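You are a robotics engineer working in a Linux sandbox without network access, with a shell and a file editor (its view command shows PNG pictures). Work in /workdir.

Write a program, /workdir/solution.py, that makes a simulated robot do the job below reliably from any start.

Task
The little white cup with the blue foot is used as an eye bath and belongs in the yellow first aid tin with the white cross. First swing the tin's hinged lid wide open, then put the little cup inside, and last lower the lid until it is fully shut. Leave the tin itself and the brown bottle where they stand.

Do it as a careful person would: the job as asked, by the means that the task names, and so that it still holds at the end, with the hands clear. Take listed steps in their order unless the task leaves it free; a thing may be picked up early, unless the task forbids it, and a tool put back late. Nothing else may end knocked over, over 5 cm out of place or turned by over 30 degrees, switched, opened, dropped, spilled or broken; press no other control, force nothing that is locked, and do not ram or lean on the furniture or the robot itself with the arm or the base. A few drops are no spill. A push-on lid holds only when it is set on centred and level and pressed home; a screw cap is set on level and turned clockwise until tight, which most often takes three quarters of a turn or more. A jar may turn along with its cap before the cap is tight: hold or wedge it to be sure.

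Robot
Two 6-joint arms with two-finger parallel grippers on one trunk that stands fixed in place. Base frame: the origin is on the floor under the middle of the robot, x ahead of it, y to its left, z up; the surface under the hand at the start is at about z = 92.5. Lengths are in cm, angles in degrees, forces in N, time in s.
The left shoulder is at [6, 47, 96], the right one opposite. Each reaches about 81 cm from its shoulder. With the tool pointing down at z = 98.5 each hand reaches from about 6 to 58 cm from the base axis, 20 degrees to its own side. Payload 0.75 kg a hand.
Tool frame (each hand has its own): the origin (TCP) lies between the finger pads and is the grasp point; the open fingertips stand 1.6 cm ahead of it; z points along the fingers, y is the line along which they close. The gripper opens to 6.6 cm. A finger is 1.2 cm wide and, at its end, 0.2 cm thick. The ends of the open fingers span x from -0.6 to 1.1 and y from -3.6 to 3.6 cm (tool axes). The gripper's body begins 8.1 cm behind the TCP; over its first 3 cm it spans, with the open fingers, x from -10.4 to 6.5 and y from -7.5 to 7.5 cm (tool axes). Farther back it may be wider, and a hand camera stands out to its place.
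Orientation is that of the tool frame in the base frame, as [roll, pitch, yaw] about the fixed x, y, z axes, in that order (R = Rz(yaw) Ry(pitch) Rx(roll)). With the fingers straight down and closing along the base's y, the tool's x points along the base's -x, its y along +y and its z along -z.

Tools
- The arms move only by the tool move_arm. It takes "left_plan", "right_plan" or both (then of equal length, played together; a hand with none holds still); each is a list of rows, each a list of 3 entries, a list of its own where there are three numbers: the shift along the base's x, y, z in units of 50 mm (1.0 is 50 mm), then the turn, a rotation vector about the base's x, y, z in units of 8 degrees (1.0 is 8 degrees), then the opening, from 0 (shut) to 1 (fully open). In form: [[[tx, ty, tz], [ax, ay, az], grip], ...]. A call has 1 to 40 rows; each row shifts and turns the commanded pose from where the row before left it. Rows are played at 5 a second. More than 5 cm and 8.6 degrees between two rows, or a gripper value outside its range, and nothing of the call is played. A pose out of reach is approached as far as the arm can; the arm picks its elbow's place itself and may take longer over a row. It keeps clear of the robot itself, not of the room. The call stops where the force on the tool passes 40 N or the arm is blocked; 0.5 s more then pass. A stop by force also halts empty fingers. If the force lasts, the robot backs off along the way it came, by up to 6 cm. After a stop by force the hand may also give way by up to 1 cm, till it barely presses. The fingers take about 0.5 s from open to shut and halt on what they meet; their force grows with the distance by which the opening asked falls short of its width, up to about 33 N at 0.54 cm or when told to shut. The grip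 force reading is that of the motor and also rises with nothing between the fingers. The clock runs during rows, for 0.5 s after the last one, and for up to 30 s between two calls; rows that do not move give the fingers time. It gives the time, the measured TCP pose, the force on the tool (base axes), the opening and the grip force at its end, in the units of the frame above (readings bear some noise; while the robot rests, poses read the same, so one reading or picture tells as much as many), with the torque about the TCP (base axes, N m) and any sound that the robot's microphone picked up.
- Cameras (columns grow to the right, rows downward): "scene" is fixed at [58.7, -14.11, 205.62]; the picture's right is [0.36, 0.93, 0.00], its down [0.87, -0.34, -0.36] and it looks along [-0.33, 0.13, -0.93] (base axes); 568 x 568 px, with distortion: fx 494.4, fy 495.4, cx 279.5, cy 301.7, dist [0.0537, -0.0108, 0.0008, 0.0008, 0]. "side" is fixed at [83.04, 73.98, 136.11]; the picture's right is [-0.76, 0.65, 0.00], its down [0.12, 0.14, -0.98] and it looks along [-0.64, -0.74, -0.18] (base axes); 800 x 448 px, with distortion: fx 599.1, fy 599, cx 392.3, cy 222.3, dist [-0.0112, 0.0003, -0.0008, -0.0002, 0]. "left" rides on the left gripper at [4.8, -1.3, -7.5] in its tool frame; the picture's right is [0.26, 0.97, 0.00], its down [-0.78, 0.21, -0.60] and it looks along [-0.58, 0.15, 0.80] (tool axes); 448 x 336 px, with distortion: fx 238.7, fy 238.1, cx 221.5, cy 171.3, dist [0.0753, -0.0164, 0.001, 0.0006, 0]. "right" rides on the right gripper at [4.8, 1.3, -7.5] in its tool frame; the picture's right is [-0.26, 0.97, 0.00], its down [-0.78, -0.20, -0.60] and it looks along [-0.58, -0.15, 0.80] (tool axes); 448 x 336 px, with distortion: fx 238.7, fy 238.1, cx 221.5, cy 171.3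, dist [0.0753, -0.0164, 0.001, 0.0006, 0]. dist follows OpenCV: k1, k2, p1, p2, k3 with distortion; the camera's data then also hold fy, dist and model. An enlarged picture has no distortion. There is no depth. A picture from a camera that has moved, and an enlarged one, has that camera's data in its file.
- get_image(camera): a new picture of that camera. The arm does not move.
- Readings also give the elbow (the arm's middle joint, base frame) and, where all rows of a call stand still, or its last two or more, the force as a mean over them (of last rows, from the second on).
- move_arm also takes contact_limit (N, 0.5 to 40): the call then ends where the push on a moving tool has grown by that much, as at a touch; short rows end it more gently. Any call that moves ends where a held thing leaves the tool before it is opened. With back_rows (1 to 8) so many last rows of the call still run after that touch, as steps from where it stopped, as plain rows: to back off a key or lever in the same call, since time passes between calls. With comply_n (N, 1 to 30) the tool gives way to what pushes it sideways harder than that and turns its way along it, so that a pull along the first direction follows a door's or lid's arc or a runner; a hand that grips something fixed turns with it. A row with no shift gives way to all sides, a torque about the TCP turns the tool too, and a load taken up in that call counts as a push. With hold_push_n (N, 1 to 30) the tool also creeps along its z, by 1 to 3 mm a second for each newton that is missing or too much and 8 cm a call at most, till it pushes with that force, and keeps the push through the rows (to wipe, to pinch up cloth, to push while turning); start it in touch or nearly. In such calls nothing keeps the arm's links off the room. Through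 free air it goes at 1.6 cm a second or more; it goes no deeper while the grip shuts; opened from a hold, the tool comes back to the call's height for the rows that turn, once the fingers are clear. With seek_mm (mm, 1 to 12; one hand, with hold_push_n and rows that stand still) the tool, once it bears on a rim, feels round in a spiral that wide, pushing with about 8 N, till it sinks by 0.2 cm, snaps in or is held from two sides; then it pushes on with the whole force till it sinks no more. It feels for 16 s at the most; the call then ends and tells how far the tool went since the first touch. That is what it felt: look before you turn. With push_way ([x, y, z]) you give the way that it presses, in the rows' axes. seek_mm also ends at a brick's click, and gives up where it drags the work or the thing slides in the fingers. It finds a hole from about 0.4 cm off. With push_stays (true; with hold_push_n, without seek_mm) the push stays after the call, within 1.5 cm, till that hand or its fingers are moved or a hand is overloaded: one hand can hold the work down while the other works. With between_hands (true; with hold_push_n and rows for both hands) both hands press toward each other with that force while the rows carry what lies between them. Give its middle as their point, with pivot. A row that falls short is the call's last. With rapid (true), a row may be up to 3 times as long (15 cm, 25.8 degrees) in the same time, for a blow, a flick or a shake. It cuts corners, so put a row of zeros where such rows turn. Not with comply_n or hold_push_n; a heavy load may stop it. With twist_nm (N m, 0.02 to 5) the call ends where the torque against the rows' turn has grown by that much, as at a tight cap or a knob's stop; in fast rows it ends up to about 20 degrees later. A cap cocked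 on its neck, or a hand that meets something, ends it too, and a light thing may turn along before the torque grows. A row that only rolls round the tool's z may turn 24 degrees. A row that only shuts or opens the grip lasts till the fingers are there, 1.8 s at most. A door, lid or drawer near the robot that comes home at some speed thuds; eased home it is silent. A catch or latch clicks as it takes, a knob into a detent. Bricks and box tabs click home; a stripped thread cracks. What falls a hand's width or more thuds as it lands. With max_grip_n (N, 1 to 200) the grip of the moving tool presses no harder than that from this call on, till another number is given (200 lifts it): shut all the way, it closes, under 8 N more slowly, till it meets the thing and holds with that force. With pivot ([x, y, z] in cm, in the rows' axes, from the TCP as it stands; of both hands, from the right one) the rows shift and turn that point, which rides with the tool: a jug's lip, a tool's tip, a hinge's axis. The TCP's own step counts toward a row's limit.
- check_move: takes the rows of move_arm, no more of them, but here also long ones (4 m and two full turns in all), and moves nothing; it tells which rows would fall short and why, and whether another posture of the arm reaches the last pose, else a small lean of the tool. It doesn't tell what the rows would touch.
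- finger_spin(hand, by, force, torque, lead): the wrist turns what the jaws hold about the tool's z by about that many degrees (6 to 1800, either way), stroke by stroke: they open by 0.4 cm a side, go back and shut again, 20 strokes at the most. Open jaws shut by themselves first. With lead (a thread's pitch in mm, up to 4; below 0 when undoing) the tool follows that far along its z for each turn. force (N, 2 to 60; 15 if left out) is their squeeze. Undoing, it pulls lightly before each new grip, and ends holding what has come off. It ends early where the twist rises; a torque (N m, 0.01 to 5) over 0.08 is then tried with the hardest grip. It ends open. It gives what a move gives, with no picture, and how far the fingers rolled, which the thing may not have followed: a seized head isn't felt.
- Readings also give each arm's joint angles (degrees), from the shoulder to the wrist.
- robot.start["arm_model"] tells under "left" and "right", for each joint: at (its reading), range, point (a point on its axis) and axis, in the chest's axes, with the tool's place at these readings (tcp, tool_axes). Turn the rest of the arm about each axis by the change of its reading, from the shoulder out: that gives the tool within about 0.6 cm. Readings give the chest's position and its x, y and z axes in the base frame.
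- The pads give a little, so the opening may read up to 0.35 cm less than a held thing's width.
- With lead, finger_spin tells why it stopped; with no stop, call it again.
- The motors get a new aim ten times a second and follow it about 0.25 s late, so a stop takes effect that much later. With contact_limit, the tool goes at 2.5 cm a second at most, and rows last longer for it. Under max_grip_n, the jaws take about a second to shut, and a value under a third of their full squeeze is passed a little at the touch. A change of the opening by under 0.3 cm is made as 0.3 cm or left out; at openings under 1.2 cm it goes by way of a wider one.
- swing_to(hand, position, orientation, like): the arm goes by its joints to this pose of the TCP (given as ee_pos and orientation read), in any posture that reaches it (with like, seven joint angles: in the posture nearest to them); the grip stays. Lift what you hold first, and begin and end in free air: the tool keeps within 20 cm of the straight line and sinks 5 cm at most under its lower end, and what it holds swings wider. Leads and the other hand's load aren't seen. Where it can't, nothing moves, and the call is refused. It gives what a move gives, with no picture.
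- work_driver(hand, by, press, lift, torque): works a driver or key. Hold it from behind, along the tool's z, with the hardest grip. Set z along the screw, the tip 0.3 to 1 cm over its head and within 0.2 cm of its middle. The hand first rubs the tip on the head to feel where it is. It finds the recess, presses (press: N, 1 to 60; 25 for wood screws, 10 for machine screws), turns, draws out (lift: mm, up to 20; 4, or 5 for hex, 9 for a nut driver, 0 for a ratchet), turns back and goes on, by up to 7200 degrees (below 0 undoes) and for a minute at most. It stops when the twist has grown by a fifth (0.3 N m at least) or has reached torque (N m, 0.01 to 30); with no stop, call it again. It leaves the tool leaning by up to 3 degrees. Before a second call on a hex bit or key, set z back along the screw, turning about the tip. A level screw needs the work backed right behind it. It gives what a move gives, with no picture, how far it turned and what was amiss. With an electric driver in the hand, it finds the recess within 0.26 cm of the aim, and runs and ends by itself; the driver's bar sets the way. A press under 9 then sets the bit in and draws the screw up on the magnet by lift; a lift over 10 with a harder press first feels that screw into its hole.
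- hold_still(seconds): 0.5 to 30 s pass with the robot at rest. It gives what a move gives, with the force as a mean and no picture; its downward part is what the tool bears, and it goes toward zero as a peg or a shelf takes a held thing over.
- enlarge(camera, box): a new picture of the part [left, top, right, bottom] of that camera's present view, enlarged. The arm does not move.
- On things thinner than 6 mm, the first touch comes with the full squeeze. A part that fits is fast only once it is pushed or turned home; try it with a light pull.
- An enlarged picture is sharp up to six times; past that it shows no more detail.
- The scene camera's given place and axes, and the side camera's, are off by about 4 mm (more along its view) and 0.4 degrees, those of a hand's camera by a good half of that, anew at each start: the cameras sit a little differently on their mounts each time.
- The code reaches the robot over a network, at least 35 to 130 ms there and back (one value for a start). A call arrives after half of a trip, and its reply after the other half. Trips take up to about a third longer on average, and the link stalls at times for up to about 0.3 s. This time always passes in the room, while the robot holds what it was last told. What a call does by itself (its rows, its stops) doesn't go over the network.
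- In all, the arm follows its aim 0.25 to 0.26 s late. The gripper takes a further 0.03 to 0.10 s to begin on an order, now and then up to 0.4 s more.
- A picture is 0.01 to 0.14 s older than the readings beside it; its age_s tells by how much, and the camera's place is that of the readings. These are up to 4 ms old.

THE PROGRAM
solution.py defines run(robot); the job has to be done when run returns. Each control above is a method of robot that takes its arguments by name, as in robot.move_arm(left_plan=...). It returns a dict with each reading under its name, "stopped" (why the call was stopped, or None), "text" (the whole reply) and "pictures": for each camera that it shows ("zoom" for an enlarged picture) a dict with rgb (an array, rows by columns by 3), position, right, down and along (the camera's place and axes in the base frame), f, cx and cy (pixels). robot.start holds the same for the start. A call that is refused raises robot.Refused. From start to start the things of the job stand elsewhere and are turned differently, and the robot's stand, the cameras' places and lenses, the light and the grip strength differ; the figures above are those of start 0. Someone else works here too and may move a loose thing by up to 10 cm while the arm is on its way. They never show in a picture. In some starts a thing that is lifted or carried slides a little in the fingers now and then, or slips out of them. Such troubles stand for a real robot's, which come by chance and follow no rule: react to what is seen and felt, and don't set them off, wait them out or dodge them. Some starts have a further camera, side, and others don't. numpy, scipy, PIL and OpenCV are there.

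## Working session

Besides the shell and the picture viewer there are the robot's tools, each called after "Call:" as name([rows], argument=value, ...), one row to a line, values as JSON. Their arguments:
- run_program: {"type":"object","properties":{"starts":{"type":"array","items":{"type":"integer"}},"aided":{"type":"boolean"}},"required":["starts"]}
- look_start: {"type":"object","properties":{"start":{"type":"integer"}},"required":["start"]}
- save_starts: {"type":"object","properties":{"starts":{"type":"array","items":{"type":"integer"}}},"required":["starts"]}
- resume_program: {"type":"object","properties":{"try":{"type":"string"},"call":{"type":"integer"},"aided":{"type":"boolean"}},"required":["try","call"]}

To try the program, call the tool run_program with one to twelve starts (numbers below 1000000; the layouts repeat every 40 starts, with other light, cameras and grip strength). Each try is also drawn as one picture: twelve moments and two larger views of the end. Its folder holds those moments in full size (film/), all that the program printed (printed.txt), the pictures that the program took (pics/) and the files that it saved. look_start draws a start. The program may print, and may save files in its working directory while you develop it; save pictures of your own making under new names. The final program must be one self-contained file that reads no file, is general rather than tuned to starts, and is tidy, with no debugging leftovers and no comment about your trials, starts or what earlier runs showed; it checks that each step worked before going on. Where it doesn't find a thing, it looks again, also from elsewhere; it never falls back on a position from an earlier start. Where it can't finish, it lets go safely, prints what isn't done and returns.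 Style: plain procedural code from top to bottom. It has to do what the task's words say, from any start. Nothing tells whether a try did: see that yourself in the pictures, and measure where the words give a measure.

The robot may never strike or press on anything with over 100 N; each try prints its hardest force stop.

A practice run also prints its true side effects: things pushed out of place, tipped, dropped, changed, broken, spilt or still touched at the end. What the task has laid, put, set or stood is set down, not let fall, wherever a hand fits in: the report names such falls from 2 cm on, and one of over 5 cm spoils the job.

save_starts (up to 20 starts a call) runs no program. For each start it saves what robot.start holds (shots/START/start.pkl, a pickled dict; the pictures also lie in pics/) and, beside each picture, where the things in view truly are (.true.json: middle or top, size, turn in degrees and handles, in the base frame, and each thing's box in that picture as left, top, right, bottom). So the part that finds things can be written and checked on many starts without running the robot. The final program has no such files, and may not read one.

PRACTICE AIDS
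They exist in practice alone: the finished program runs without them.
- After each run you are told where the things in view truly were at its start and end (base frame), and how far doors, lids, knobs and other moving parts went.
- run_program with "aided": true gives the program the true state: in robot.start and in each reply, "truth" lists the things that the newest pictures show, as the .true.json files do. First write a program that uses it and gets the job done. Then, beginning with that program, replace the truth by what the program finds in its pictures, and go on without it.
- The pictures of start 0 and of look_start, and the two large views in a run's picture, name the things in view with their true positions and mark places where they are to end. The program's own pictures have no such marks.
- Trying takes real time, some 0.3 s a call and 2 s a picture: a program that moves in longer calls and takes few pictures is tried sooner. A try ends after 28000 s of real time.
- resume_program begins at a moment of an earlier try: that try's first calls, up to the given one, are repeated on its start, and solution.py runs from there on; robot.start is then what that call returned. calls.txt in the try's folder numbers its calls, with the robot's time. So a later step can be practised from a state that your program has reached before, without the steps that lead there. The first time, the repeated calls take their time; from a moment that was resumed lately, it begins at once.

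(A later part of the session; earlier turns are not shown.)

```bash
cd /workdir; cat parts/a_head.py parts/b_arm.py parts/e_plan.py
```

```text
"""Open the first aid tin, stand the little cup in it and shut the lid again.

Lengths are in cm and angles in degrees. The tin's frame has its origin under the middle of the tin,
x toward the side with the cross, y along the hinge and z up.
"""
import itertools

import cv2
import numpy as np
from scipy.linalg import block_diag
from scipy.spatial.transform import Rotation

HANDS = ("left", "right")
UP = np.array([0.0, 0.0, 1.0])

# The counter; appliances stand along its back
COUNTER = 92.5
BACK_OF_COUNTER = 60.0
APPLIANCE_HEIGHT = 19.0
MAP_CORNER, MAP_SIZE = np.array([10.0, -75.0]), (90, 150)

# The arms
SHOULDER = {"left": np.array([6.0, 47.0, 96.0]), "right": np.array([6.0, -47.0, 96.0])}
UPPER_ARM = np.array([5.955, 0.0, 30.0])
FOREARM = 30.0
WRIST_TO_TCP = 19.97
LONGEST_REACH = 60.3
JOINT_LOW = np.array([-150.0, -70.0, 8.0, -165.0, 16.0, -168.0])
JOINT_HIGH = np.array([150.0, 67.0, 165.0, 165.0, 122.0, 168.0])
LEVEL_TOOL = np.array([[0.0, 0.0, 1.0], [0.0, 1.0, 0.0], [-1.0, 0.0, 0.0]])

# The gripper. A finger's cross sections: z, least and greatest x, inner and outer y beyond the gap.
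FULL_GAP, EMPTY_GAP, PICKING_PLAY, LEAVING_PLAY = 6.6, 0.06, 2.1, 1.1
FINGER = np.array([[1.6, -0.14, 0.86, 0.0, 0.17],
                   [-2.3, -1.67, 1.62, 0.44, 2.02],
                   [-3.6, -2.2, 2.2, 0.5, 2.55],
                   [-5.0, -2.7, 3.1, 0.5, 2.8],
                   [-7.5, -2.0, 2.2, 0.6, 2.8]])
FINGERTIP = np.array([0.36, 0.0, 1.6])

# The tin, as boxes in its frame, and the bandage rolls that stand in it
BODY = np.array([[-5.5, -12.0, 0.0], [5.5, 12.0, 14.0]])
LID = np.array([[-5.45, -12.2, 14.1], [6.1, 12.2, 16.5]])
HINGE, WALL = np.array([-5.5, 0.0, 14.1]), 0.2
CROSS_HEIGHT, CROSS_ARM, CROSS_BAR = 7.9, 4.6, 1.65
ROLL_TOPS = np.array([[0.0, -7.0, 7.4], [0.0, 0.0, 7.4], [0.0, 7.0, 7.4]])
ROLL_RADIUS = 2.2
WIDE_OPEN, OPEN_ENOUGH, SHUT_ENOUGH = 98.0, 90.0, 2.0
LIFTING_RADIUS = 9.7

# The cup (bowl, stem, foot) and the bottle (body, shoulder, cap), as radius and height
CUP = [[(2.4, 5.2), (2.07, 3.15), (0.8, 2.05)], [(0.7, 2.1), (0.7, 1.1)], [(0.7, 1.1), (1.96, 0.05)]]
CUP_RADIUS, FOOT_RADIUS, CUP_HEIGHT, BOWL_HEIGHT = 2.4, 2.0, 5.2, 4.35
CUP_BALLS = np.array([[0.0, 0.0, 4.2, 2.4], [1.4, 1.4, 1.8, 0.0], [1.4, -1.4, 1.8, 0.0], [-1.4, 1.4, 1.8, 0.0], [-1.4, -1.4, 1.8, 0.0]])
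LYING = 85.6
BOTTLE = [[(3.0, 0.0), (3.0, 11.2)], [(3.0, 11.2), (1.3, 14.8)], [(1.45, 14.8), (1.45, 17.0)]]
BOTTLE_RADIUS, BOTTLE_HEIGHT = 3.0, 17.0

# Costs of plans: from here on the cup is handed over by way of the counter, or a plan is refused
RELAY_COST, TOO_RISKY = 1.5, 25.0
FREE_ROOM = 5.0
ERROR_DOUBT = np.diag([3.5, 3.5, 3.5, 1.2, 1.2, 1.0]) ** 2
MOST_ROUNDS = 20

# Pixels between the samples of an outline
OUTLINE_STEP = 4.0


class Unfinished(Exception):
    """A step could not be done."""


# ---------------------------------------------------------------- geometry

def turn(axis, angle):
    """Rotation matrices about the x, y or z axis, for one angle or an array of them."""
    angle = np.radians(np.asarray(angle, float))
    k = "xyz".index(axis)
    i, j = (k + 1) % 3, (k + 2) % 3
    matrix = np.zeros(angle.shape + (3, 3))
    matrix[..., k, k] = 1.0
    matrix[..., i, i] = matrix[..., j, j] = np.cos(angle)
    matrix[..., j, i] = np.sin(angle)
    matrix[..., i, j] = -np.sin(angle)
    return matrix


def turn_by(vector):
    return Rotation.from_rotvec(vector, degrees=True).as_matrix()


def turn_between(first, second):
    return Rotation.from_matrix(second @ first.T).as_rotvec(degrees=True)


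def aim(heading, pitch, roll):
    """Tool axes for fingers that point along a heading, pitched down and rolled."""
    return turn("z", heading) @ turn("y", pitch) @ turn("x", roll) @ LEVEL_TOOL


def length(vectors):
    return np.sqrt(np.sum(np.square(vectors), axis=-1))


def grid(*axes):
    return np.array(list(itertools.product(*axes)), float)


def box_distance(points, box):
    """Distance from a box, below zero inside it."""
    beyond = np.maximum(box[0] - points, points - box[1])
    return length(np.maximum(beyond, 0.0)) + np.minimum(beyond.max(axis=-1), 0.0)


def from_tin(tin, points):
    """Base coordinates of points in the frame of a tin that stands at (x, y, yaw)."""
    return np.asarray(points, float) @ turn("z", tin[2]).T + [tin[0], tin[1], COUNTER]


def into_tin(tin, points):
    return (points - np.array([tin[0], tin[1], COUNTER])) @ turn("z", tin[2])


def swung(points, angle):
    """Points of the shut lid (tin frame) when the lid stands open by the angle."""
    x, y, z = np.moveaxis(np.asarray(points, float) - HINGE, -1, 0)
    cos, sin = np.cos(np.radians(angle)), np.sin(np.radians(angle))
    return np.stack(np.broadcast_arrays(x * cos - z * sin, y, x * sin + z * cos), axis=-1) + HINGE


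def rounded_box(box, corner, edge):
    """Vertices of a box with rounded upright corners and rounded top and bottom edges."""
    points = []
    for sx, sy, sz in itertools.product((0, 1), repeat=3):
        sign = np.array([sx, sy, sz]) * 2 - 1
        centre = box[[sx, sy, sz], [0, 1, 2]] - sign * [corner, corner, edge]
        for around, rise in np.radians(grid((0, 30, 60, 90), (0, 45, 90))):
            radius = corner - edge * (1 - np.cos(rise))
            points.append(centre + sign * [radius * np.cos(around), radius * np.sin(around), edge * np.sin(rise)])
    return np.array(points)


def turned_shape(profile):
    """Vertices of the solid that a list of (radius, height) sweeps about the z axis."""
    around = np.radians(np.arange(0, 360, 15))
    return np.vstack([np.c_[r * np.cos(around), r * np.sin(around), np.full(len(around), z)] for r, z in profile])


def between(start, end, count):
    return start + np.linspace(0, 1, count)[:, None] * (end - start)


def finger_shape(side, gap, depths):
    """Corners of a finger's cross sections at these depths (tool frame); side is 1 or -1."""
    sections = [[np.interp(-z, -FINGER[:, 0], column) for column in FINGER.T] for z in depths]
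    return np.array([[x, side * (gap / 2 + y), z] for z, x0, x1, y0, y1 in sections for x in (x0, x1) for y in (y0, y1)])


def bowl_grips(pitches):
    """Poses of the TCP in the cup's frame (by slope and pitch) with a finger on either side of the bowl, and its width."""
    axes = aim(0, pitches, 0)[None]
    return BOWL_HEIGHT * UP - axes @ [0.3, 0.0, 0.6], axes, 4.7


def rim_grips(pitches, slopes):
    """The same with the bowl's wall between the fingers, which takes less room; the slope's sign picks the side.

    The flatter the inner finger comes in, the less deep its tip can go without its edge meeting the rim.
    """
    axes = turn("x", -slopes)[:, None] @ aim(0, pitches, 0)
    depths = np.interp(pitches, (40, 75, 105, 130), (0.55, 1.6, 1.6, 0.55))
    ahead = np.interp(pitches, (40, 70, 105, 130), (0.65, 0.45, -0.5, -0.62))
    points = np.stack(np.broadcast_arrays(ahead, np.sign(slopes)[:, None] * (2.1 - 0.16 * depths), CUP_HEIGHT - depths), axis=-1)
    return points - axes @ FINGERTIP, axes, 0.6


BODY_SHAPE = rounded_box(BODY, 1.0, 0.3)
LID_SHAPE = rounded_box(LID, 0.5, 0.5)
CROSS_SHAPE = [grid([BODY[1, 0]], (-a, a), (CROSS_HEIGHT - b, CROSS_HEIGHT + b))
               for a, b in ((CROSS_ARM, CROSS_BAR), (CROSS_BAR, CROSS_ARM))]
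HINGE_SHAPE = grid((-5.4, -4.9), (-11.0, 11.0), [13.5])
MOUTH_SHAPE = grid((-4.9, 4.9), (-11.2, 11.2), [BODY[1, 2]])
ROLL_SHAPE = [turned_shape([(ROLL_RADIUS, 0.0), (ROLL_RADIUS, -7.0)]) + top for top in ROLL_TOPS]
CUP_SHAPE = [turned_shape(profile) for profile in CUP]
BOTTLE_SHAPE = [turned_shape(profile) for profile in BOTTLE]
GRIPS = [bowl_grips(np.arange(35, 146, 5)), rim_grips(np.arange(40, 131, 5), np.array([-13, -8, -3, 3, 8, 13]))]


# ---------------------------------------------------------------- the arm's shape and reach

def pose_of(reading, hand):
    roll, pitch, yaw = reading[hand + "_orientation"]
    return np.array(reading[hand + "_ee_pos"], float), turn("z", yaw) @ turn("y", pitch) @ turn("x", roll)


def apply(axes, vectors):
    return (axes @ np.asarray(vectors, float)[..., None])[..., 0]


def tool_pose(hand, joints):
    """The TCP's place and axes for joint angles (arrays of them are taken too)."""
    waist, shoulder, elbow, twist, bend, roll = np.moveaxis(joints, -1, 0)
    forearm = turn("z", waist) @ turn("y", shoulder + elbow - 90)
    wrist = SHOULDER[hand] + turn("z", waist) @ turn("y", shoulder) @ UPPER_ARM + FOREARM * forearm[..., 0]
    axes = forearm @ turn("x", twist) @ turn("y", bend) @ turn("x", roll) @ LEVEL_TOOL
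    return wrist + WRIST_TO_TCP * axes[..., 2], axes


def joints_for(hand, place, axes):
    """Joint angles for poses of the TCP, and the slack to the arm's limits (below zero: out of reach)."""
    wrist = place - WRIST_TO_TCP * axes[..., 2] - SHOULDER[hand]
    span, upper = length(wrist), length(UPPER_ARM)
    rise = np.degrees(np.arcsin(wrist[..., 2] / span))
    at_shoulder, at_wrist = (np.degrees(np.arccos(np.clip((a * a + span * span - b * b) / (2 * a * span), -1, 1)))
                             for a, b in ((upper, FOREARM), (FOREARM, upper)))
    waist = np.degrees(np.arctan2(wrist[..., 1], wrist[..., 0]))
    shoulder = 90 - rise - at_shoulder - np.degrees(np.arctan2(UPPER_ARM[0], UPPER_ARM[2]))
    rest = turn("y", rise - at_wrist) @ turn("z", -waist) @ axes @ LEVEL_TOOL.T
    joints = np.stack([waist, shoulder, at_wrist - rise - shoulder + 90,
                       np.degrees(np.arctan2(rest[..., 1, 0], -rest[..., 2, 0])),
                       np.degrees(np.arccos(np.clip(rest[..., 0, 0], -1, 1))),
                       np.degrees(np.arctan2(rest[..., 0, 1], rest[..., 0, 2]))], axis=-1)
    margin = np.minimum(joints - JOINT_LOW, JOINT_HIGH - joints).min(axis=-1)
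    return joints, np.minimum(LONGEST_REACH - span, margin / 4)


def hand_balls(hand):
    """Balls (x, y, z, radius in the tool frame) that cover the rail, both cameras and the wrist."""
    side = -1 if hand == "left" else 1
    return np.vstack([grid((-1.5, 1.5), np.linspace(-7.1, 7.1, 9), [-8.0], [0.7]), grid((-1.5, 1.5), (-7.1, 7.1), [-9.8], [0.7]),
                      grid((-2.8, 2.8), (-2.5, 0.0, 2.5), [-9.9], [0.8]),
                      grid([-9.3], (-1.1, 1.1), [-11.2], [1.8]), grid([-7.2], (-1.1, 1.1), [-12.2], [1.8]),
                      [[5.4, 1.4 * side, -8.1, 1.3], [3.3, 0.8 * side, -8.6, 0.6], [-5.0, 0.0, -12.5, 1.6],
                       [-1.0, 0.0, -11.3, 3.0], [0.0, 0.0, -15.0, 3.3], [0.0, 0.0, -19.5, 3.5]]])


def finger_balls(gap, *pushers):
    """Small balls along the fingers' edges; the ends of the fingers on the pushers' sides are left out."""
    depths = np.array([1.6, 0.3, -1.0, -1.9, -2.8, -3.6, -4.3, -5.0, -6.2])
    points = np.vstack([finger_shape(side, gap, depths[2:] if side in pushers else depths) for side in (1, -1)])
    return np.c_[points, np.full(len(points), 0.1)]


def placed(balls, place, axes):
    """Balls of the tool frame in the base frame, for poses of the TCP."""
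    centres = place[..., None, :] + balls[:, :3] @ np.swapaxes(axes, -1, -2)
    return np.concatenate([centres, np.broadcast_to(balls[:, 3:], centres.shape[:-1] + (1,))], axis=-1)


def arm_balls(hand, place, axes):
    """Balls that cover the forearm and the hand without its fingers."""
    joints, _ = joints_for(hand, place, axes)
    forearm = (turn("z", joints[..., 0]) @ turn("y", joints[..., 1] + joints[..., 2] - 90))[..., 0]
    back = np.array([[4.0], [8.0], [13.0], [19.0], [25.0], [30.0]])
    centres = (place - WRIST_TO_TCP * axes[..., 2])[..., None, :] - back * forearm[..., None, :]
    balls = np.concatenate([centres, np.full(centres.shape[:-1] + (1,), 3.3)], axis=-1)
    return np.concatenate([placed(hand_balls(hand), place, axes), balls], axis=-2)


# ---------------------------------------------------------------- choosing poses and paths

def upright_distance(balls, aside, height):
    """The least distance of balls from an upright thing, given their centres' distance beside it and its height."""
    above = balls[..., 2] - COUNTER - height
    distances = np.hypot(np.maximum(aside, 0), np.maximum(above, 0)) + np.minimum(np.maximum(aside, above), 0)
    return (distances - balls[..., 3]).min(axis=-1)


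def clearance(room, balls, lid):
    """The least distance of a body of balls from the counter and the things on it, and from its cluttered back."""
    distances = [(balls[..., 2] - balls[..., 3]).min(axis=-1) - COUNTER]
    if room["tin"] is not None:
        local = into_tin(room["tin"], balls[..., :3])
        beside = box_distance(local[..., :2], BODY[:, :2])
        # A body is either outside the tin or reaches in through its mouth; it can't be on both sides of the thin wall.
        distances += [np.maximum(upright_distance(balls, beside, BODY[1, 2]),
                                 upright_distance(balls, np.maximum(-beside - WALL, beside - 4), BODY[1, 2])),
                      (box_distance(swung(local, -np.asarray(lid)[..., None]), LID) - balls[..., 3]).min(axis=-1)]
    for name, radius, height in (("bottle", BOTTLE_RADIUS + 0.5, BOTTLE_HEIGHT), ("cup", CUP_RADIUS + 1, CUP_HEIGHT)):
        if room[name] is not None:
            distances.append(upright_distance(balls, length(balls[..., :2] - room[name][:2]) - radius, height))
    aside = sample(room["clutter"], (balls[..., :2] - MAP_CORNER)[..., ::-1], 20.0)
    return np.min(distances, axis=0), upright_distance(balls, aside, APPLIANCE_HEIGHT)


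def tightness(margin, wanted):
    """No cost for the wanted margin or more, and a steeply rising one for less."""
    return np.maximum(wanted / np.maximum(margin, 0.1) - 1, 0) + 20 * np.maximum(0.1 - margin, 0)


def pose_risks(room, hand, places, axes, lid, tips, tip_room, arm_room=3.0):
    """For poses of the TCP, a cost for the nearness of the arm's limits and of things to the arm and its tips."""
    arm, arm_back = clearance(room, arm_balls(hand, places, axes), lid)
    tip, tip_back = clearance(room, placed(tips, places, axes), lid)
    return (tightness(joints_for(hand, places + room["shift"], axes)[1], room["slack"]) + tightness(arm, max(tip_room, arm_room))
            + tightness(tip, tip_room) + 0.5 * np.maximum(3.0 - np.minimum(arm_back, tip_back), 0))


def path_risks(room, hand, places, axes, lid, tips, *wanted):
    """The worst risk along each of many short paths; very high for those that the arm can't follow.

    A path costs more for each time that the hand has failed while it was turned about the same way.
    """
    axes = np.broadcast_to(axes, places.shape + (3,))
    joints, slack = joints_for(hand, places + room["shift"], axes)
    able = (slack.min(axis=1) > 0.1) & (np.abs(np.diff(joints, axis=1)).max(axis=(1, 2), initial=0) < 70)
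    risks = 1000 - slack.min(axis=1)
    if able.any():
        risks[able] = pose_risks(room, hand, places[able], axes[able], lid, tips, *wanted).max(axis=1)
    for failed_hand, failed_axes in room["failures"]:
        risks += (failed_hand == hand) * (np.sum(axes[:, 0] * failed_axes, axis=(1, 2)) > 2.85)
    return risks


def search(cost, bounds):
    """The least cost within bounds and the numbers that give it; cost takes many rows of numbers at once.

    The best of many random guesses are improved by random steps, and fewer of them are kept in each round.
    """
    random, (low, high), size = np.random.default_rng(0), np.transpose(bounds), len(bounds)
    best = random.uniform(low, high, (300 * size, size))
    costs = cost(best)
    for kept in np.geomspace(9 * size, 3, 4 * size).astype(int):
        order, shape = np.argsort(costs)[:kept], (36 * size // kept, kept, size)
        steps = random.normal(size=shape) * 10 ** random.uniform(-2.2, -0.5, shape) * (random.random(shape) < 0.6)
        tried = np.clip(best[order] + steps * (high - low), low, high)
        costs = np.vstack([costs[order], cost(tried.reshape(-1, size)).reshape(-1, kept)])
        best, costs = np.vstack([best[None, order], tried])[costs.argmin(axis=0), np.arange(kept)], costs.min(axis=0)
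    return costs.min(), best[costs.argmin()]


def cheapest(options, what):
    """The rest of the option with the least cost, which comes first in each."""
    cost, *rest = min(options, key=lambda option: option[0])
    DBG.append(cost)
    if cost > TOO_RISKY:
        raise Unfinished("no arm can safely reach " + what)
    return rest


def view_costs(camera, places, axes, points):
    """The share of the points that a hand camera would miss from each pose."""
    if points is None:
        return 0.0
    mount, along = camera
    toward = (points - places[:, None]) @ axes - mount
    aside = np.degrees(np.arccos(np.clip(toward @ along / length(toward), -1, 1)))
    return np.mean(np.clip((aside - 30) / 15, 0, 1) + aside / 300, axis=-1)


def plan_look(room, cameras, point, directions, distance):
    """A hand and its pose for a look at a point from about one of these directions."""
    directions = np.array(directions) / length(directions)[:, None]
    axes = aim(*grid(np.arange(-120, 121, 15), np.arange(0, 91, 15), np.arange(-180, 180, 45)).T)
    options = []
    for hand, (mount, along) in cameras.items():
        places = point - axes @ (mount + distance * along)
        costs = (path_risks(room, hand, places[:, None], axes[:, None], room["lid"], finger_balls(FULL_GAP), FREE_ROOM + 1)
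                 + 10 * (1 + (axes @ along @ directions.T).min(axis=1)))
        options.append((costs.min(), hand, places[costs.argmin()], axes[costs.argmin()]))
    return cheapest(options, "a place to look from")


def lifting_path(room, side, numbers):
    """Places, axes and lid angles that take the lower fingertip up the wall, under the lip, round the hinge and away.

    Once the lid has a start, the tip lets go of it to reach farther in, since sliding on it would drag the tin.
    The numbers are the place along the lip and the hand's slant to the wall, its pitch and its lean.
    """
    tin, lid, wall = room["tin"], room["lid"], BODY[1, 0] - room["depth"]
    across, slant, pitch, lean = np.moveaxis(numbers, -1, 0)[..., None]
    axes = aim(tin[2] + 180 + slant, pitch, lean - 90 * side)
    toward_wall = -np.sign(axes[..., 0] @ turn("z", tin[2])[:, :1])
    tip = FINGERTIP + [0, side * FULL_GAP / 2, 0] + toward_wall * [np.ptp(FINGER[0, 1:3]) / 2, 0, 0]
    climb = swung([[wall + 2.0, 0, 12.0], [wall + 1.5, 0, 10.5], [wall + 0.7, 0, 11.5], [wall, 0, 13.2]], lid)
    angles = lid + (WIDE_OPEN - lid) * np.r_[0.0, 0.07, 0.14, 0.26, 0.2, 0.2, np.linspace(0.3, 1, 7)]
    radii = np.r_[wall - HINGE[0] - np.array([0.0, 0.1, 0.2, 0.3, 0.3]), [LIFTING_RADIUS] * 8]
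    arc = swung(HINGE + radii[:, None] * [1, 0, 0], angles)
    points = np.vstack([climb, arc, arc[-1] + [2.5, 0.0, 0.0]]) + across[..., None] * [0, 1, 0]
    back = np.r_[3.0, 1.0, np.zeros(len(climb) + len(arc) - 2), 3.0]
    places = from_tin(tin, points) - apply(axes, tip) - back[:, None] * axes[..., 2]
    return places, np.broadcast_to(axes, places.shape + (3,)), np.maximum.accumulate(np.r_[[lid] * len(climb), angles, lid])


def plan_opening(room, cameras):
    """The hand and its path for lifting the lid."""
    options, some = [], [0, 1, 3, 6, 9, 11, 13, 15, -2, -1]
    for hand, side in itertools.product(HANDS, (1, -1)):
        def cost(numbers):
            places, axes, lids = lifting_path(room, side, numbers)
            across, slant, pitch, lean = numbers.T
            camera_out = into_tin(room["tin"], places[:, 3] + axes[:, 3] @ cameras[hand][0])[:, 0] - BODY[1, 0]
            return (path_risks(room, hand, places[:, some], axes[:, some], lids[some], finger_balls(FULL_GAP, side), 0.7)
                    + (slant / 70) ** 4 + ((pitch - 8) / 18) ** 2 + (lean / 30) ** 2 + (across / 11) ** 6
                    + 0.5 * np.maximum(6 - camera_out, 0))
        least, numbers = search(cost, [(-11.2, 11.2), (-100, 100), (-5, 35), (-25, 25)])
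        options.append((least, hand, *lifting_path(room, side, numbers)))
        DBG.append((hand, side, least, numbers))
    return cheapest(options, "the lip of the lid")


def shutting_path(room, numbers, steps):
    """Places, axes and lid angles that bring the shut fingers behind the lid, lower it and rise again.

    The numbers are the place along the lid, the hand's heading, pitch and roll, and its pitch at the end.
    """
    across, heading, pitch, roll, last_pitch = np.moveaxis(numbers, -1, 0)[..., None]
    done = np.r_[0.0, 0.0, np.linspace(0, 1, steps), 1.0]
    lids = room["lid"] * (1 - done)
    axes = aim(heading, pitch + done * (last_pitch - pitch), roll)
    points = np.tile([HINGE[0] + 9.0, 0.0, LID[1, 2] + 0.3], (len(done), 1))
    points[[0, 1, -1]] += [[1.5, 0.0, 2.0], [0.0, 0.0, 1.6], [0.0, 0.0, 2.0]]
    back = np.r_[4.0, np.zeros(steps + 1), 2.0]
    tips = from_tin(room["tin"], swung(points + across[..., None] * [0, 1, 0], lids))
    return tips - axes @ FINGERTIP - back[:, None] * axes[..., 2], axes, lids


def plan_shutting(room, cameras):
    """The hand and its path for lowering the lid."""
    options = []
    for hand in HANDS:
        def cost(numbers):
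            across, _, pitch, _, last_pitch = numbers.T
            places, axes, lids = shutting_path(room, numbers, 5)
            return (path_risks(room, hand, places, axes, lids, finger_balls(0.0, 1, -1), 0.8)
                    + 3 * view_costs(cameras[hand], places[:, 0] - 4 * axes[:, 0, :, 2] + 4 * UP, axes[:, 0], tin_corners(room))
                    + 0.5 * (across / 9) ** 4 + 0.5 * (1 - last_pitch / 90) ** 2 + 0.5 * ((last_pitch - pitch) / 45) ** 2)
        least, numbers = search(cost, [(-10, 10), (-135, 135), (0, 90), (0, 360), (30, 90)])
        options.append((least, hand, *shutting_path(room, numbers, 11)))
        DBG.append((hand, least, numbers))
    return cheapest(options, "the back of the lid")


def picking_path(cup, grips, spins):
    """Places and axes that come to a cup and rise with it, for grips (poses of the TCP in the cup's frame)."""
    foot, frame = cup_frame(cup)
    frames = frame @ turn("z", spins)
    grasp, axes = foot + apply(frames, grips[0]), frames @ grips[1]
    return np.stack([grasp - 7.5 * axes[..., 2], grasp - 3.5 * axes[..., 2], grasp, grasp + 5 * UP], axis=-2), axes


def grip_costs(grips):
    """Steep grips hold better than flat ones, and wide ones better than narrow ones."""
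    return 1.5 * (1 + grips[1][..., 2, 2]) + 0.4 / grips[2]


def one_grip(grips, index):
    return grips[0][index], grips[1][index], grips[2]


def as_table(grip):
    return grip[0][None, None], grip[1][None, None], grip[2]


def picking_gap(grip):
    return min(grip[2] + PICKING_PLAY, FULL_GAP)


def picking_costs(room, hand, cup, grips):
    """For each grip the least cost of picking the cup up, and the turn about the cup's axis that gives it."""
    spins = np.arange(0, 360, 10)
    places, axes = picking_path(cup, [part[:, :, None] for part in grips[:2]], spins)
    risks = path_risks(dict(room, cup=None), hand, places.reshape(-1, 4, 3), axes.reshape(-1, 1, 3, 3), room["lid"],
                       finger_balls(picking_gap(grips)), 1.2).reshape(places.shape[:3])
    return risks.min(axis=-1) + grip_costs(grips), spins[risks.argmin(axis=-1)]


def lowering_path(seat, numbers):
    """The cup's foot and axes on its way down to a seat (the same two at rest there).

    The numbers are its turn about its axis, its nod and lean, the gap left under it, and the further nod and the
    offset that it has at the start.
    """
    spin, nod, lean, gap, first_nod, x, y = np.moveaxis(numbers, -1, 0)[..., None]
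    heights = np.array([8.5, 6.0, 3.6, 1.4, 0.0])
    ahead = (heights / heights[0]) ** 1.5
    frames = seat[1][..., None, :, :] @ turn("z", spin) @ turn("y", nod + ahead * first_nod) @ turn("x", lean)
    rise = heights + gap + FOOT_RADIUS * np.radians(np.hypot(nod, lean))
    return seat[0][..., None, :] + np.stack([ahead * x, ahead * y, rise], axis=-1), frames


def hand_path(feet, frames, grip):
    return feet + apply(frames, grip[0][..., None, :]), frames @ grip[1][..., None, :, :]


def plan_lowering(room, hand, grips, costs, seats, spins=(-270, 270)):
    """The least cost of setting the cup on one of the seats (foot, axes, cost), with the grip's index, the seat and the path."""
    room = dict(room, cup=None)
    feet, frames, seat_costs = (np.array(part) for part in zip(*seats))

    def cost(numbers):
        index, seat = tuple(numbers[:, :2].astype(int).T), numbers[:, 2].astype(int)
        _, nod, lean, gap, first_nod, x, y = numbers[:, 3:].T
        path = lowering_path((feet[seat], frames[seat]), numbers[:, 3:])
        risks = path_risks(room, hand, *hand_path(*path, one_grip(grips, index)), room["lid"],
                           finger_balls(grips[2] + LEAVING_PLAY), 1.5, 2.2)
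        return (risks + tightness(clearance(room, placed(CUP_BALLS, *path), room["lid"])[0].min(axis=1), 1.8) + costs[index]
                + seat_costs[seat] + (nod / 8) ** 2 + (lean / 5) ** 2 + (gap / 0.6) ** 2
                + (first_nod / 25) ** 2 + (x * x + y * y) / 15)

    least, numbers = search(cost, [(0, count - 0.01) for count in (*costs.shape, len(seats))]
                            + [spins, (-14, 14), (-9, 9), (0.1, 1.0), (-25, 25), (-4, 4), (-4, 4)])
    seat = seats[int(numbers[2])]
    DBG.append((hand, least, numbers))
    return least, tuple(numbers[:2].astype(int)), seat, lowering_path(seat, numbers[3:])


def tin_seats(room):
    """The floor of the tin is taken by bandage rolls, so the cup is stood on one of them."""
    return [(top, np.eye(3), 0.0) for top in from_tin(room["tin"], ROLL_TOPS)]


def counter_seats(room, hand, onward_hand, onward_grip):
    """Free spots from which the cup can be taken on; a lying cup may first be turned with its mouth to the arm."""
    seats = []
    for spot in room["free spots"]:
        cost = picking_costs(room, onward_hand, np.r_[spot, 0, 0], as_table(onward_grip))[0].item()
        seats.append((*cup_frame(np.r_[spot, 0, 0]), cost))
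        if room["cup"][3]:
            heading = np.degrees(np.arctan2(*(SHOULDER[hand][:2] - spot)[::-1]))
            seats.append((*cup_frame(np.r_[spot, heading, LYING]), cost + 2 * RELAY_COST))
    return sorted(seats, key=lambda seat: seat[2])


def best_carrying(room, ways, seats):
    """Of the ways (hand, grips, their costs) to hold the cup, the best for the seats: its cost, hand, grip and seat."""
    best = (np.inf,)
    for hand, grips, costs in sorted(ways, key=lambda way: way[2].min()):
        if costs.min() < best[0]:
            cost, index, seat, _ = plan_lowering(room, hand, grips, costs, seats(hand))
            best = min(best, (cost, hand, one_grip(grips, index), seat), key=lambda option: option[0])
    return best


def plan_carrying(room):
    """The hand, its grip and turn for picking the cup up, and the seats to take it to.

    Where no hand does well both at the cup and in the tin, the cup is first taken to a better spot on the counter.
    """
    ways = [(hand, grips, picking_costs(room, hand, room["cup"], grips)[0]) for hand in HANDS for grips in GRIPS]
    direct, hand, grip, _ = best_carrying(room, ways, lambda _: tin_seats(room))
    options = [(direct, hand, grip, tin_seats(room))]
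    if direct > RELAY_COST and len(room["free spots"]):
        onward, *second, _ = best_carrying(room, [(hand, grips, grip_costs(grips)) for hand, grips, _ in ways], lambda _: tin_seats(room))
        if direct > onward + RELAY_COST:
            cost, hand, grip, seat = best_carrying(room, ways, lambda hand: counter_seats(room, hand, *second))
            options.append((cost + onward + RELAY_COST, hand, grip, [seat]))
            DBG.append(("relay", onward, second, cost, direct))
    hand, grip, seats = cheapest(options, "the cup and the tin")
    return hand, grip, picking_costs(room, hand, room["cup"], as_table(grip))[1].item(), seats
```

```bash
cd /workdir; cat parts/g_look.py parts/h_job.py
```

```text
# ---------------------------------------------------------------- looking

def camera_mount(start, hand):
    """A hand camera's place in the tool frame, and its line of sight past the fingers."""
    place, axes = pose_of(start, hand)
    picture = start["pictures"][hand]
    sight = np.array(picture["along"]) - 0.15 * np.array(picture["down"])
    return (picture["position"] - place) @ axes, sight @ axes / length(sight)


def in_tool_frame(view, place, axes):
    return dict(view, place=(view["place"] - place) @ axes, axes=view["axes"] @ axes)


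def mount_error(start, hand):
    """How far off (tool frame) a hand camera sees its own open fingertips."""
    view = in_tool_frame(make_view(start["pictures"][hand]), *pose_of(start, hand))
    hidden = np.maximum(view["hidden"], silhouette(view, [finger_shape(side, FULL_GAP, (-1.8, -4.5, -7.0)) for side in (1, -1)], 6))
    offset, share, _, _ = fit_outlines(
        view, lambda n: [([finger_shape(side, FULL_GAP, (1.6, -2.3)) + n for side in (1, -1)], -view["light"], hidden)],
        np.zeros(3), [0.3] * 3, (16, 12, 8, 5, 3, 3))
    return offset if share > 0.5 else np.zeros(3)


def sight_grip(rig, hand, view):
    """Find how the cup sits in the fingers by now, and mark what it hides. It counts as shifted only on good grounds."""
    own = in_tool_frame(view, *pose_of(rig["reading"], hand))
    place, axes, width = rig["held"]["grip"]
    pads = place + axes @ FINGERTIP / 2

    def grip_of(numbers):
        spin = turn("y", numbers[0]) @ turn("x", numbers[1])
        return spin @ (place - pads) + pads + numbers[2:], spin @ axes, width

    def model(numbers):
        return cup_layers(own, cup_parts(*cup_in_hand(grip_of(numbers))))

    guesses = np.array([[0, 0], [12, 0], [-12, 0], [0, 7], [0, -7], [25, 0], [-25, 0]])
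    fits = [fit_outlines(own, model, np.zeros(5), [0.5, 0.5, 0.03, 0.03, 0.03], (3,))]
    fits += [fit_outlines(own, model, np.r_[guess, 0, 0, 0], [5, 3, 0.6, 0.3, 0.6], (24, 16, 10, 6, 3, 3)) for guess in guesses]
    weights = np.r_[1.15, np.where(guesses.any(axis=1), 0.85, 1.0)]
    numbers, share, _, _ = fits[np.argmax(weights * [fit[1] * fit[2] ** 0.5 for fit in fits])]
    SHOW(own, model, numbers, share, 0, _, "grip")
    if share > 0.6:
        rig["held"]["grip"] = grip_of(numbers)
    view["hidden"] = np.maximum(view["hidden"], silhouette(own, cup_parts(*cup_in_hand(rig["held"]["grip"])), 6))


def look(rig, camera):
    """A camera's view, with what the robot hides in it."""
    view = make_view(rig["robot"].get_image(camera=camera)["pictures"][camera])
    if camera in HANDS:
        view["place"] -= pose_of(rig["reading"], camera)[1] @ rig["mount errors"][camera]
        view["doubt"] = 4.0
    hide_robot(view, rig["reading"], camera)
    if holds_cup(rig, camera):
        sight_grip(rig, camera, view)
    return view


def look_closer(rig, view, parts):
    """An enlarged view of these parts from the scene camera, or its whole view if they are out of it."""
    spots = pixels(view, np.vstack(parts))[0]
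    size = np.array(view["light"].shape[::-1])
    low, high = np.clip([spots.min(axis=0) - 40, spots.max(axis=0) + 40], 0, size).astype(int).tolist()
    if min(high[0] - low[0], high[1] - low[1]) < 40:
        return view
    view = make_view(rig["robot"].enlarge(camera="scene", box=low + high)["pictures"]["zoom"])
    hide_robot(view, rig["reading"])
    return view


def look_from(rig, room, point, directions, distance):
    """Bring a hand camera to look at a point from about one of these directions; gives the hand."""
    hand, place, axes = plan_look(room, rig["cameras"], point, directions, distance)
    go(rig, room, hand, place, axes)
    return hand


def put_right(rig, hand, view):
    """A hand camera's view from where that camera truly is."""
    error, wrist = rig["error"], wrist_of(rig, hand)
    spin = turn_by(error[:3])
    return dict(view, place=wrist + spin @ (view["place"] - wrist) - error[3:], axes=view["axes"] @ spin.T)


def error_doubt(rig, hand):
    """The covariance of the working hand's error; it grows with the way that the hand has gone since the last sighting."""
    if rig["sighting"] is None:
        return ERROR_DOUBT
    covariance, pose = rig["sighting"]
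    way = off_by(rig, hand, *pose)
    return 1.5 * covariance + np.diag(np.repeat([0.15 + 0.06 * way, 0.05 + 0.02 * way], 3) ** 2)


def note_error(rig, hand, numbers, covariance):
    rig["error"], rig["sighting"] = numbers[:6], (covariance[:6, :6], pose_of(rig["reading"], hand))


def sight_tin(rig, room, hand, view, lids=None):
    """Fit the tin in a hand camera's view to learn the hand's error against it, and the lid's angle from these guesses.

    With no error known yet, the fit is begun from several turns of the hand. Tells whether the tin was seen.
    """
    tin, wrist = room["tin"], wrist_of(rig, hand)
    camera = into_tin(tin, view["place"])

    def model(numbers):
        parts = as_read(tin_parts(tin, numbers[6]), numbers, wrist)
        hidden = view["hidden"]
        if room["bottle"] is not None and length(room["bottle"] - view["place"][:2]) < length(camera[:2]) + 5:
            hidden = np.maximum(hidden, silhouette(view, as_read(bottle_parts(room["bottle"]), numbers, wrist), 8))
        layers = [(parts, view["yellow"], hidden)]
        if room["front known"] and camera[0] > BODY[1, 0] + 2:
            layers.append((as_read([from_tin(tin, bar) for bar in CROSS_SHAPE], numbers, wrist), -view["yellow"], hidden))
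        if room["lid"] > OPEN_ENOUGH and not room["cup inside"]:
            beyond = 1 - silhouette(view, as_read([from_tin(tin, MOUTH_SHAPE)], numbers, wrist))
            layers.append((as_read([from_tin(tin, roll) for roll in ROLL_SHAPE], numbers, wrist), view["pale"],
                           np.max([hidden, beyond, silhouette(view, parts[1:2])], axis=0)))
        return layers

    guesses, spans = [rig["error"]], (28, 18, 12, 8, 5, 3, 3)
    if rig["sighting"] is None:
        guesses, spans = np.c_[np.vstack([np.zeros(3), 4.5 * np.eye(3), -4.5 * np.eye(3)]), np.zeros((7, 3))], (40, *spans)
    doubt = block_diag(error_doubt(rig, hand), (5.0 if lids else 1.0 if room["lid"] else 0.01) ** 2)
    fits = [fit_outlines(view, model, np.r_[guess, lid], doubt, spans) for guess in guesses for lid in lids or [room["lid"]]]
    numbers, share, count, covariance = max(fits, key=lambda fit: fit[1] * fit[2])
    SHOW(view, model, numbers, share, count, covariance, "tin")
    if share < 0.45 or count < (30 if rig["sighting"] is None else 20):
        return False
    note_error(rig, hand, numbers, covariance)
    if lids:
        room["lid"] = float(numbers[6]) if numbers[6] > SHUT_ENOUGH else 0.0
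    return True


def check_tin(rig, room, hand, lids=None):
    """Take a hand camera's view, which has to show the tin; gives that view put right."""
    view = look(rig, hand)
    if not sight_tin(rig, room, hand, view, lids):
        raise Unfinished("the hand camera doesn't show the tin where it was seen")
    return put_right(rig, hand, view)


def come_to_tin(rig, room, hand, place, axes):
    """Bring a hand to free air near a pose at the tin and learn its error there, or else from farther off."""
    for wanted in (FREE_ROOM, 2.5 * FREE_ROOM):
        come_near(rig, room, hand, place, axes, tin_corners(room), wanted)
        if sight_tin(rig, room, hand, look(rig, hand)):
            return
    raise Unfinished("the hand camera doesn't show the tin where it was seen")


def check_cup(rig, room, hand):
    """Fit the cup in a hand camera's view to learn the hand's error against it. The cup has to be where it was seen."""
    view, cup, wrist = look(rig, hand), room["cup"], wrist_of(rig, hand)

    def model(numbers):
        return cup_layers(view, as_read(cup_parts(*cup_frame(cup)), numbers, wrist))

    offsets = np.linspace(-3, 3, 5)
    guesses = grid([0], [0], [0], offsets, offsets, [0]) if rig["sighting"] is None else [rig["error"]]
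    fits = [fit_outlines(view, model, guess, error_doubt(rig, hand), (24, 16, 10, 6, 3, 3)) for guess in guesses]
    error, share, count, covariance = max(fits, key=lambda fit: fit[1] ** 2 * fit[2])
    SHOW(view, model, error, share, count, covariance, "cup")
    if share < 0.5 or count < 15 or length(error[3:]) > 4.5:
        room["not the cup"].append(cup)
        raise Unfinished("the cup isn't where it was seen")
    note_error(rig, hand, error, covariance)


def lookouts(rig, room, scene):
    """The scene camera's view, then views of one part of the counter after another from a hand camera high above it."""
    yield scene
    for x, y in ((46, -25), (46, 25), (50, 0), (50, -45), (50, 45)):
        hand = look_from(rig, room, np.array([x, y, COUNTER]), [[-0.3, 0, 1]], 42)
        view = look(rig, hand)
        yield put_right(rig, hand, view) if room["tin"] is not None and sight_tin(rig, room, hand, view) else view


def look_for(rig, room, scene, finder):
    """What a finder makes of the first view in which it finds anything, or None."""
    return next((found for found in map(finder, lookouts(rig, room, scene)) if found is not None), None)


def survey_tin(rig, room, scene):
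    """Find the tin; gives the lid's angle as seen from above."""
    lids = (0, 25, 50, 75, WIDE_OPEN) if room["lid touched"] else (0,)
    found = look_for(rig, room, scene, lambda view: find_tin(view, room["tin"], lids))
    if found is None:
        raise Unfinished("the tin is nowhere to be seen")
    room["tin"] = found[:3]
    return found[3]


def survey_front(rig, room, scene):
    """The lid's lip is over the cross: find which long side has it, by a hand camera if need be."""
    tin = room["tin"]
    side = cross_side(look_closer(rig, scene, tin_parts(tin, 0)), tin, room["bottle"])
    for slant in (0, 35, -35):
        if not side:
            outward = turn("z", tin[2] + slant)[:, 0]
            hand = look_from(rig, room, from_tin(tin, [0, 0, 9]), [outward + 0.8 * UP, 0.8 * UP - outward], 32)
            view = look(rig, hand)
            side = sight_tin(rig, room, hand, view) and cross_side(put_right(rig, hand, view), tin, room["bottle"])
    if not side:
        raise Unfinished("the cross on the tin is nowhere to be seen")
    room["tin"], room["front known"] = tin + [0, 0, 90 - 90 * side], True


def survey_lid(rig, room, seen):
    """Settle the lid's angle. Seen from above, only a lid that stands up is sure; else a hand camera looks from lower down."""
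    if min(seen, room["lid"]) > 65:
        room["lid"] = seen
    else:
        directions = turn("z", room["tin"][2] + np.arange(-90, 91, 15))[..., 0] + 0.3 * UP
        hand = look_from(rig, room, from_tin(room["tin"], [0, 0, 13]), directions, 30)
        check_tin(rig, room, hand, sorted({0.0, 12.0, seen, room["lid"]}))


def survey_cup(rig, room, scene):
    """Find the cup on the counter or, once it has been carried, in the open tin."""
    tin, spots = room["tin"], counter_spots(0.6)
    spots = spots[(box_distance(into_tin(tin, spots + UP), BODY) > 1.5) & (spots[:, 0] > room["edge"] - 1)]
    for place in room["not the cup"]:
        spots = spots[length(spots[:, :2] - place[:2]) > 1.5]
    room["cup"] = find_cup(scene, spots)
    if room["cup"] is not None:
        closer = find_cup(look_closer(rig, scene, cup_parts(*cup_frame(room["cup"]))), spots_near(room["cup"], 2.0))
        room["cup"] = room["cup"] if closer is None else closer
    from_mouth = np.inf if rig["cup left at"] is None else box_distance(into_tin(tin, rig["cup left at"])[:2], BODY[:, :2])
    if from_mouth < 15:
        room["cup inside"] = shows_cup_inside(look_closer(rig, scene, tin_parts(tin, room["lid"])), tin, room["lid"])
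        if not room["cup inside"] and room["cup"] is None:
            hand = look_from(rig, room, from_tin(tin, ROLL_TOPS[1]), [UP + 0.2 * turn("z", tin[2])[:, 0]], 32)
            room["cup inside"] = shows_cup_inside(check_tin(rig, room, hand), tin, room["lid"])
    if room["cup inside"]:
        room["cup"] = None
    elif room["cup"] is None:
        room["cup"] = look_for(rig, room, scene, lambda view: find_cup(view, spots))
        # Last held over the tin's mouth and seen nowhere else, it can only lie in the shade beside the rolls.
        room["cup inside"] = room["cup"] is None and from_mouth < 1
        if room["cup"] is None and not room["cup inside"]:
            room["not the cup"] = []
            raise Unfinished("the cup is nowhere to be seen")


def survey(rig, room):
    """With both hands out of the way, see where everything is and how far the job has got."""
    park(rig, room)
    scene = look(rig, "scene")
    lid = survey_tin(rig, room, scene)
    bottle = find_bottle(scene) if room["front known"] else look_for(rig, room, scene, find_bottle)
    room["bottle"] = room["bottle"] if bottle is None else bottle
    things = tin_parts(room["tin"], lid) + ([] if room["bottle"] is None else bottle_parts(room["bottle"]))
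    cup = find_cup(scene, counter_spots(0.6))
    things += [] if cup is None else cup_parts(*cup_frame(cup))
    room["clutter"], room["free spots"], room["edge"] = counter_maps(scene, things)
    if not room["front known"]:
        survey_front(rig, room, scene)
    if room["lid touched"]:
        survey_lid(rig, room, lid)
    if not room["cup inside"]:
        survey_cup(rig, room, scene)


# ---------------------------------------------------------------- the job

def open_lid(rig, room):
    """Hook the lower fingertip under the lid's lip and take it round the hinge, till the lid is seen to stand wide open.

    Should that fail, the fingertip reaches a little deeper the next time.
    """
    hand, places, axes, lids = plan_opening(room, rig["cameras"])
    come_to_tin(rig, room, hand, places[0], axes[0])
    for stretch, step, tolerance in ((slice(0, 1), 2.5, 0.8), (slice(1, 2), 2.5, 0.6), (slice(2, 3), 0.5, 0.25)):
        creep(rig, hand, places[stretch], axes[stretch], step, tolerance)
        sight_tin(rig, room, hand, look(rig, hand))
    room["lid touched"], room["depth"] = True, min(room["depth"] + 0.2, 0.6)
    creep(rig, hand, places[3:7], axes[3:7], 0.5, 0.2)
    room["lid"] = lids[6]
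    if lids[0] < 15 and sight_tin(rig, room, hand, look(rig, hand), [lids[0], lids[6]]) and room["lid"] < lids[6] - 8:
        raise Unfinished("the fingertip missed the lid's lip")
    for place, tool_axes, room["lid"] in zip(places[7:-1], axes[7:-1], lids[7:-1]):
        creep(rig, hand, [place], tool_axes, 1.2, 0.5)
    seen = find_tin(look(rig, "scene"), room["tin"], (80, WIDE_OPEN))
    if seen is not None and 2 < WIDE_OPEN - seen[3] < 15:
        rig["error"] = rig["error"] - np.r_[np.zeros(3), np.radians(WIDE_OPEN - seen[3]) * LIFTING_RADIUS * turn("z", seen[2])[:, 0]]
        creep(rig, hand, places[-2:-1], axes[-2:-1], 0.6, 0.3)
    creep(rig, hand, places[-1:], axes[-1:], 2.0, 0.8)
    withdraw(rig, room)


def pick_cup(rig, room):
    """Take the cup and lift it."""
    hand, grip, spin, seats = plan_carrying(room)
    places, axes = picking_path(room["cup"], grip, spin)
    come_near(rig, room, hand, places[0], axes, bowl_middle(room["cup"]) + grid((-3.5, 3.5), (-3.5, 3.5), (-4.5, 2.0)))
    check_cup(rig, room, hand)
    if picking_gap(grip) < FULL_GAP:
        set_gap(rig, hand, picking_gap(grip))
    for stretch, step, tolerance in ((slice(0, 2), 2.0, 0.3), (slice(2, 3), 0.8, 0.25)):
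        creep(rig, hand, places[stretch], axes, step, tolerance)
        check_cup(rig, room, hand)
    creep(rig, hand, places[2:3], axes, 1.0, 0.2)
    if not 0.3 * grip[2] < set_gap(rig, hand, 0.0) < grip[2] + 1.2:
        set_gap(rig, hand, picking_gap(grip))
        raise Unfinished("the fingers missed the cup")
    rig["held"], room["cup"] = {"hand": hand, "grip": grip, "seats": seats, "tries": 0}, None
    creep(rig, hand, places[3:], axes, 2.5, 1.0)
    look(rig, hand)
    withdraw(rig, room)


def plan_setting_down(rig, room, seats, *spins):
    """The best of the seats for the cup as it sits in the fingers, and its path down to it."""
    cost, _, seat, path = plan_lowering(room, rig["held"]["hand"], as_table(rig["held"]["grip"]), np.zeros((1, 1)), seats, *spins)
    if cost > TOO_RISKY:
        raise Unfinished("the cup can't be set down safely")
    return seat, path


def set_cup_down(rig, room, seats):
    """Lower the cup onto the best of the seats, looking again on the way, let go and leave as the hand came."""
    hand = rig["held"]["hand"]
    seat, path = plan_setting_down(rig, room, seats)
    in_tin = seat[0][2] > COUNTER + 5
    places, axes = hand_path(*path, rig["held"]["grip"])
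    if not in_tin:
        come_near(rig, room, hand, places[0], axes[0], None)
    else:
        come_to_tin(rig, room, hand, places[0], axes[0])
        for place in between(true_pose(rig, hand)[0], places[0] + UP, 3)[1:]:
            creep(rig, hand, [place], axes[0], 2.0, 0.5)
            sight_tin(rig, room, hand, look(rig, hand))
        # With the hand's error known, less of the arm's reach has to be kept in reserve.
        spin = np.degrees(np.arctan2(path[1][-1, 1, 0], path[1][-1, 0, 0]))
        _, path = plan_setting_down(rig, dict(room, shift=rig["error"][3:], slack=1.2), [seat], (spin - 12, spin + 12))
    planned = rig["held"]["grip"]
    for k in range(4):
        places, axes = hand_path(*path, rig["held"]["grip"])
        creep(rig, hand, places[k:k + 1], axes[k], 1.5, 0.4)
        if k > 1:
            view = look(rig, hand)
            if length(rig["held"]["grip"][0] - planned[0]) > 1.0 or length(turn_between(rig["held"]["grip"][1], planned[1])) > 10:
                raise Unfinished("the cup has shifted in the fingers")
            if in_tin:
                sight_tin(rig, room, hand, view)
    places, axes = hand_path(*path, rig["held"]["grip"])
    foot = cup_in_hand(rig["held"]["grip"])[0]
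    if ease(rig, hand, foot, path[0][4] - (0.0 if in_tin else 3.0) * UP, -0.25) > 0.8 and in_tin:
        raise Unfinished("the cup doesn't get down to its seat")
    rig["held"] = None
    rig["cup left at"], room["cup"] = (seat[0], None) if in_tin else (None, np.r_[seat[0][:2], 0, 0])
    set_gap(rig, hand, rig["reading"][hand + "_gripper_width"] + (LEAVING_PLAY if in_tin else PICKING_PLAY))
    ease(rig, hand, np.zeros(3), true_pose(rig, hand)[0] + 1.3 * (places[3] - places[4]), 0.6)
    creep(rig, hand, places[2:0:-1], axes[2:0:-1], 1.0, 0.4)
    withdraw(rig, room)


def spots_to_stand(rig, room):
    """Seats on the counter for the cup in the hand; the nearer, the better."""
    place = pose_of(rig["reading"], rig["held"]["hand"])[0]
    return [(*cup_frame(np.r_[spot, 0, 0]), 0.05 * length(spot - place[:2])) for spot in room["free spots"]]


def carry_cup(rig, room):
    """Take the cup to where it is meant to go. Where that fails twice, it is stood on the counter for a new grip."""
    if rig["held"] is None:
        pick_cup(rig, room)
    held = rig["held"]
    held["tries"] += 1
    set_cup_down(rig, room, spots_to_stand(rig, room) if held["tries"] > 2 and len(room["free spots"]) else held["seats"])


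def shut_lid(rig, room):
    """Push the lid round its hinge with the shut fingers, ease it home and press it lightly."""
    hand, places, axes, lids = plan_shutting(room, rig["cameras"])
    come_to_tin(rig, room, hand, places[0], axes[0])
    set_gap(rig, hand, 0.0)
    creep(rig, hand, places[:1], axes[:1], 2.5, 0.6)
    sight_tin(rig, room, hand, look(rig, hand))
    for k in range(1, len(lids) - 1):
        if k == 1 or lids[k] > 9:
            room["lid"] = lids[k]
            creep(rig, hand, places[k:k + 1], axes[k], 1.5, 0.5)
    ease(rig, hand, FINGERTIP, true_place(rig, hand, FINGERTIP) - 5 * UP, -0.25)
    room["lid"] = 0.0
    creep(rig, hand, places[-1:], axes[-1:], 2.5, 1.0)
    withdraw(rig, room)


def steps_left(rig, room):
    """The steps that are still to do, in their order."""
    steps = [(open_lid, "opening the lid"), (carry_cup, "putting the cup into the tin"), (shut_lid, "shutting the lid")]
    if room["cup inside"]:
        return steps[2:] if room["lid"] > SHUT_ENOUGH else []
    return steps[1:] if room["lid"] > OPEN_ENOUGH or rig["held"] else steps


def attempt(action, rig, room, tries=1):
    """Run an action, again if need be, and tell whether it got through. Later plans shun the way the hand was turned at a failure."""
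    for _ in range(tries):
        try:
            action(rig, room)
            return True
        except (Unfinished, rig["robot"].Refused) as trouble:
            print("Trouble:", trouble)
            room["failures"].append((rig["hand"], true_pose(rig, rig["hand"])[1]))
    return False


def let_go(rig, room):
    """Stand a cup that is still in the hand on the counter."""
    if rig["held"] and len(room["free spots"]):
        set_cup_down(rig, room, spots_to_stand(rig, room))


def run(robot):
    start = robot.start
    rig = {"robot": robot, "reading": start, "gaps": dict.fromkeys(HANDS, FULL_GAP), "held": None, "cup left at": None,
           "hand": HANDS[0], "at work": False, "error": np.zeros(6), "sighting": None,
           "cameras": {hand: camera_mount(start, hand) for hand in HANDS},
           "mount errors": {hand: mount_error(start, hand) for hand in HANDS}}
    room = {"tin": None, "front known": False, "lid": 0.0, "lid touched": False, "depth": 0.0, "bottle": None,
            "cup": None, "cup inside": False, "not the cup": [],
            "clutter": BACK_OF_COUNTER - MAP_CORNER[0] - np.indices(MAP_SIZE, np.float32)[0], "free spots": [], "edge": 0.0,
            "shift": np.zeros(3), "slack": 2.3, "failures": []}
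    steps = steps_left(rig, room)
    for _ in range(MOST_ROUNDS):
        if not (rig["held"] or attempt(survey, rig, room, 3)):
            break
        steps = steps_left(rig, room)
        if not steps:
            break
        if attempt(steps[0][0], rig, room):
            room["failures"] = []
        attempt(withdraw, rig, room, 3)
    for action in (let_go, withdraw, park):
        attempt(action, rig, room)
    print("Not done: " + ", ".join(name for _, name in steps) if steps else "The cup is in the tin and the lid is shut.")
```

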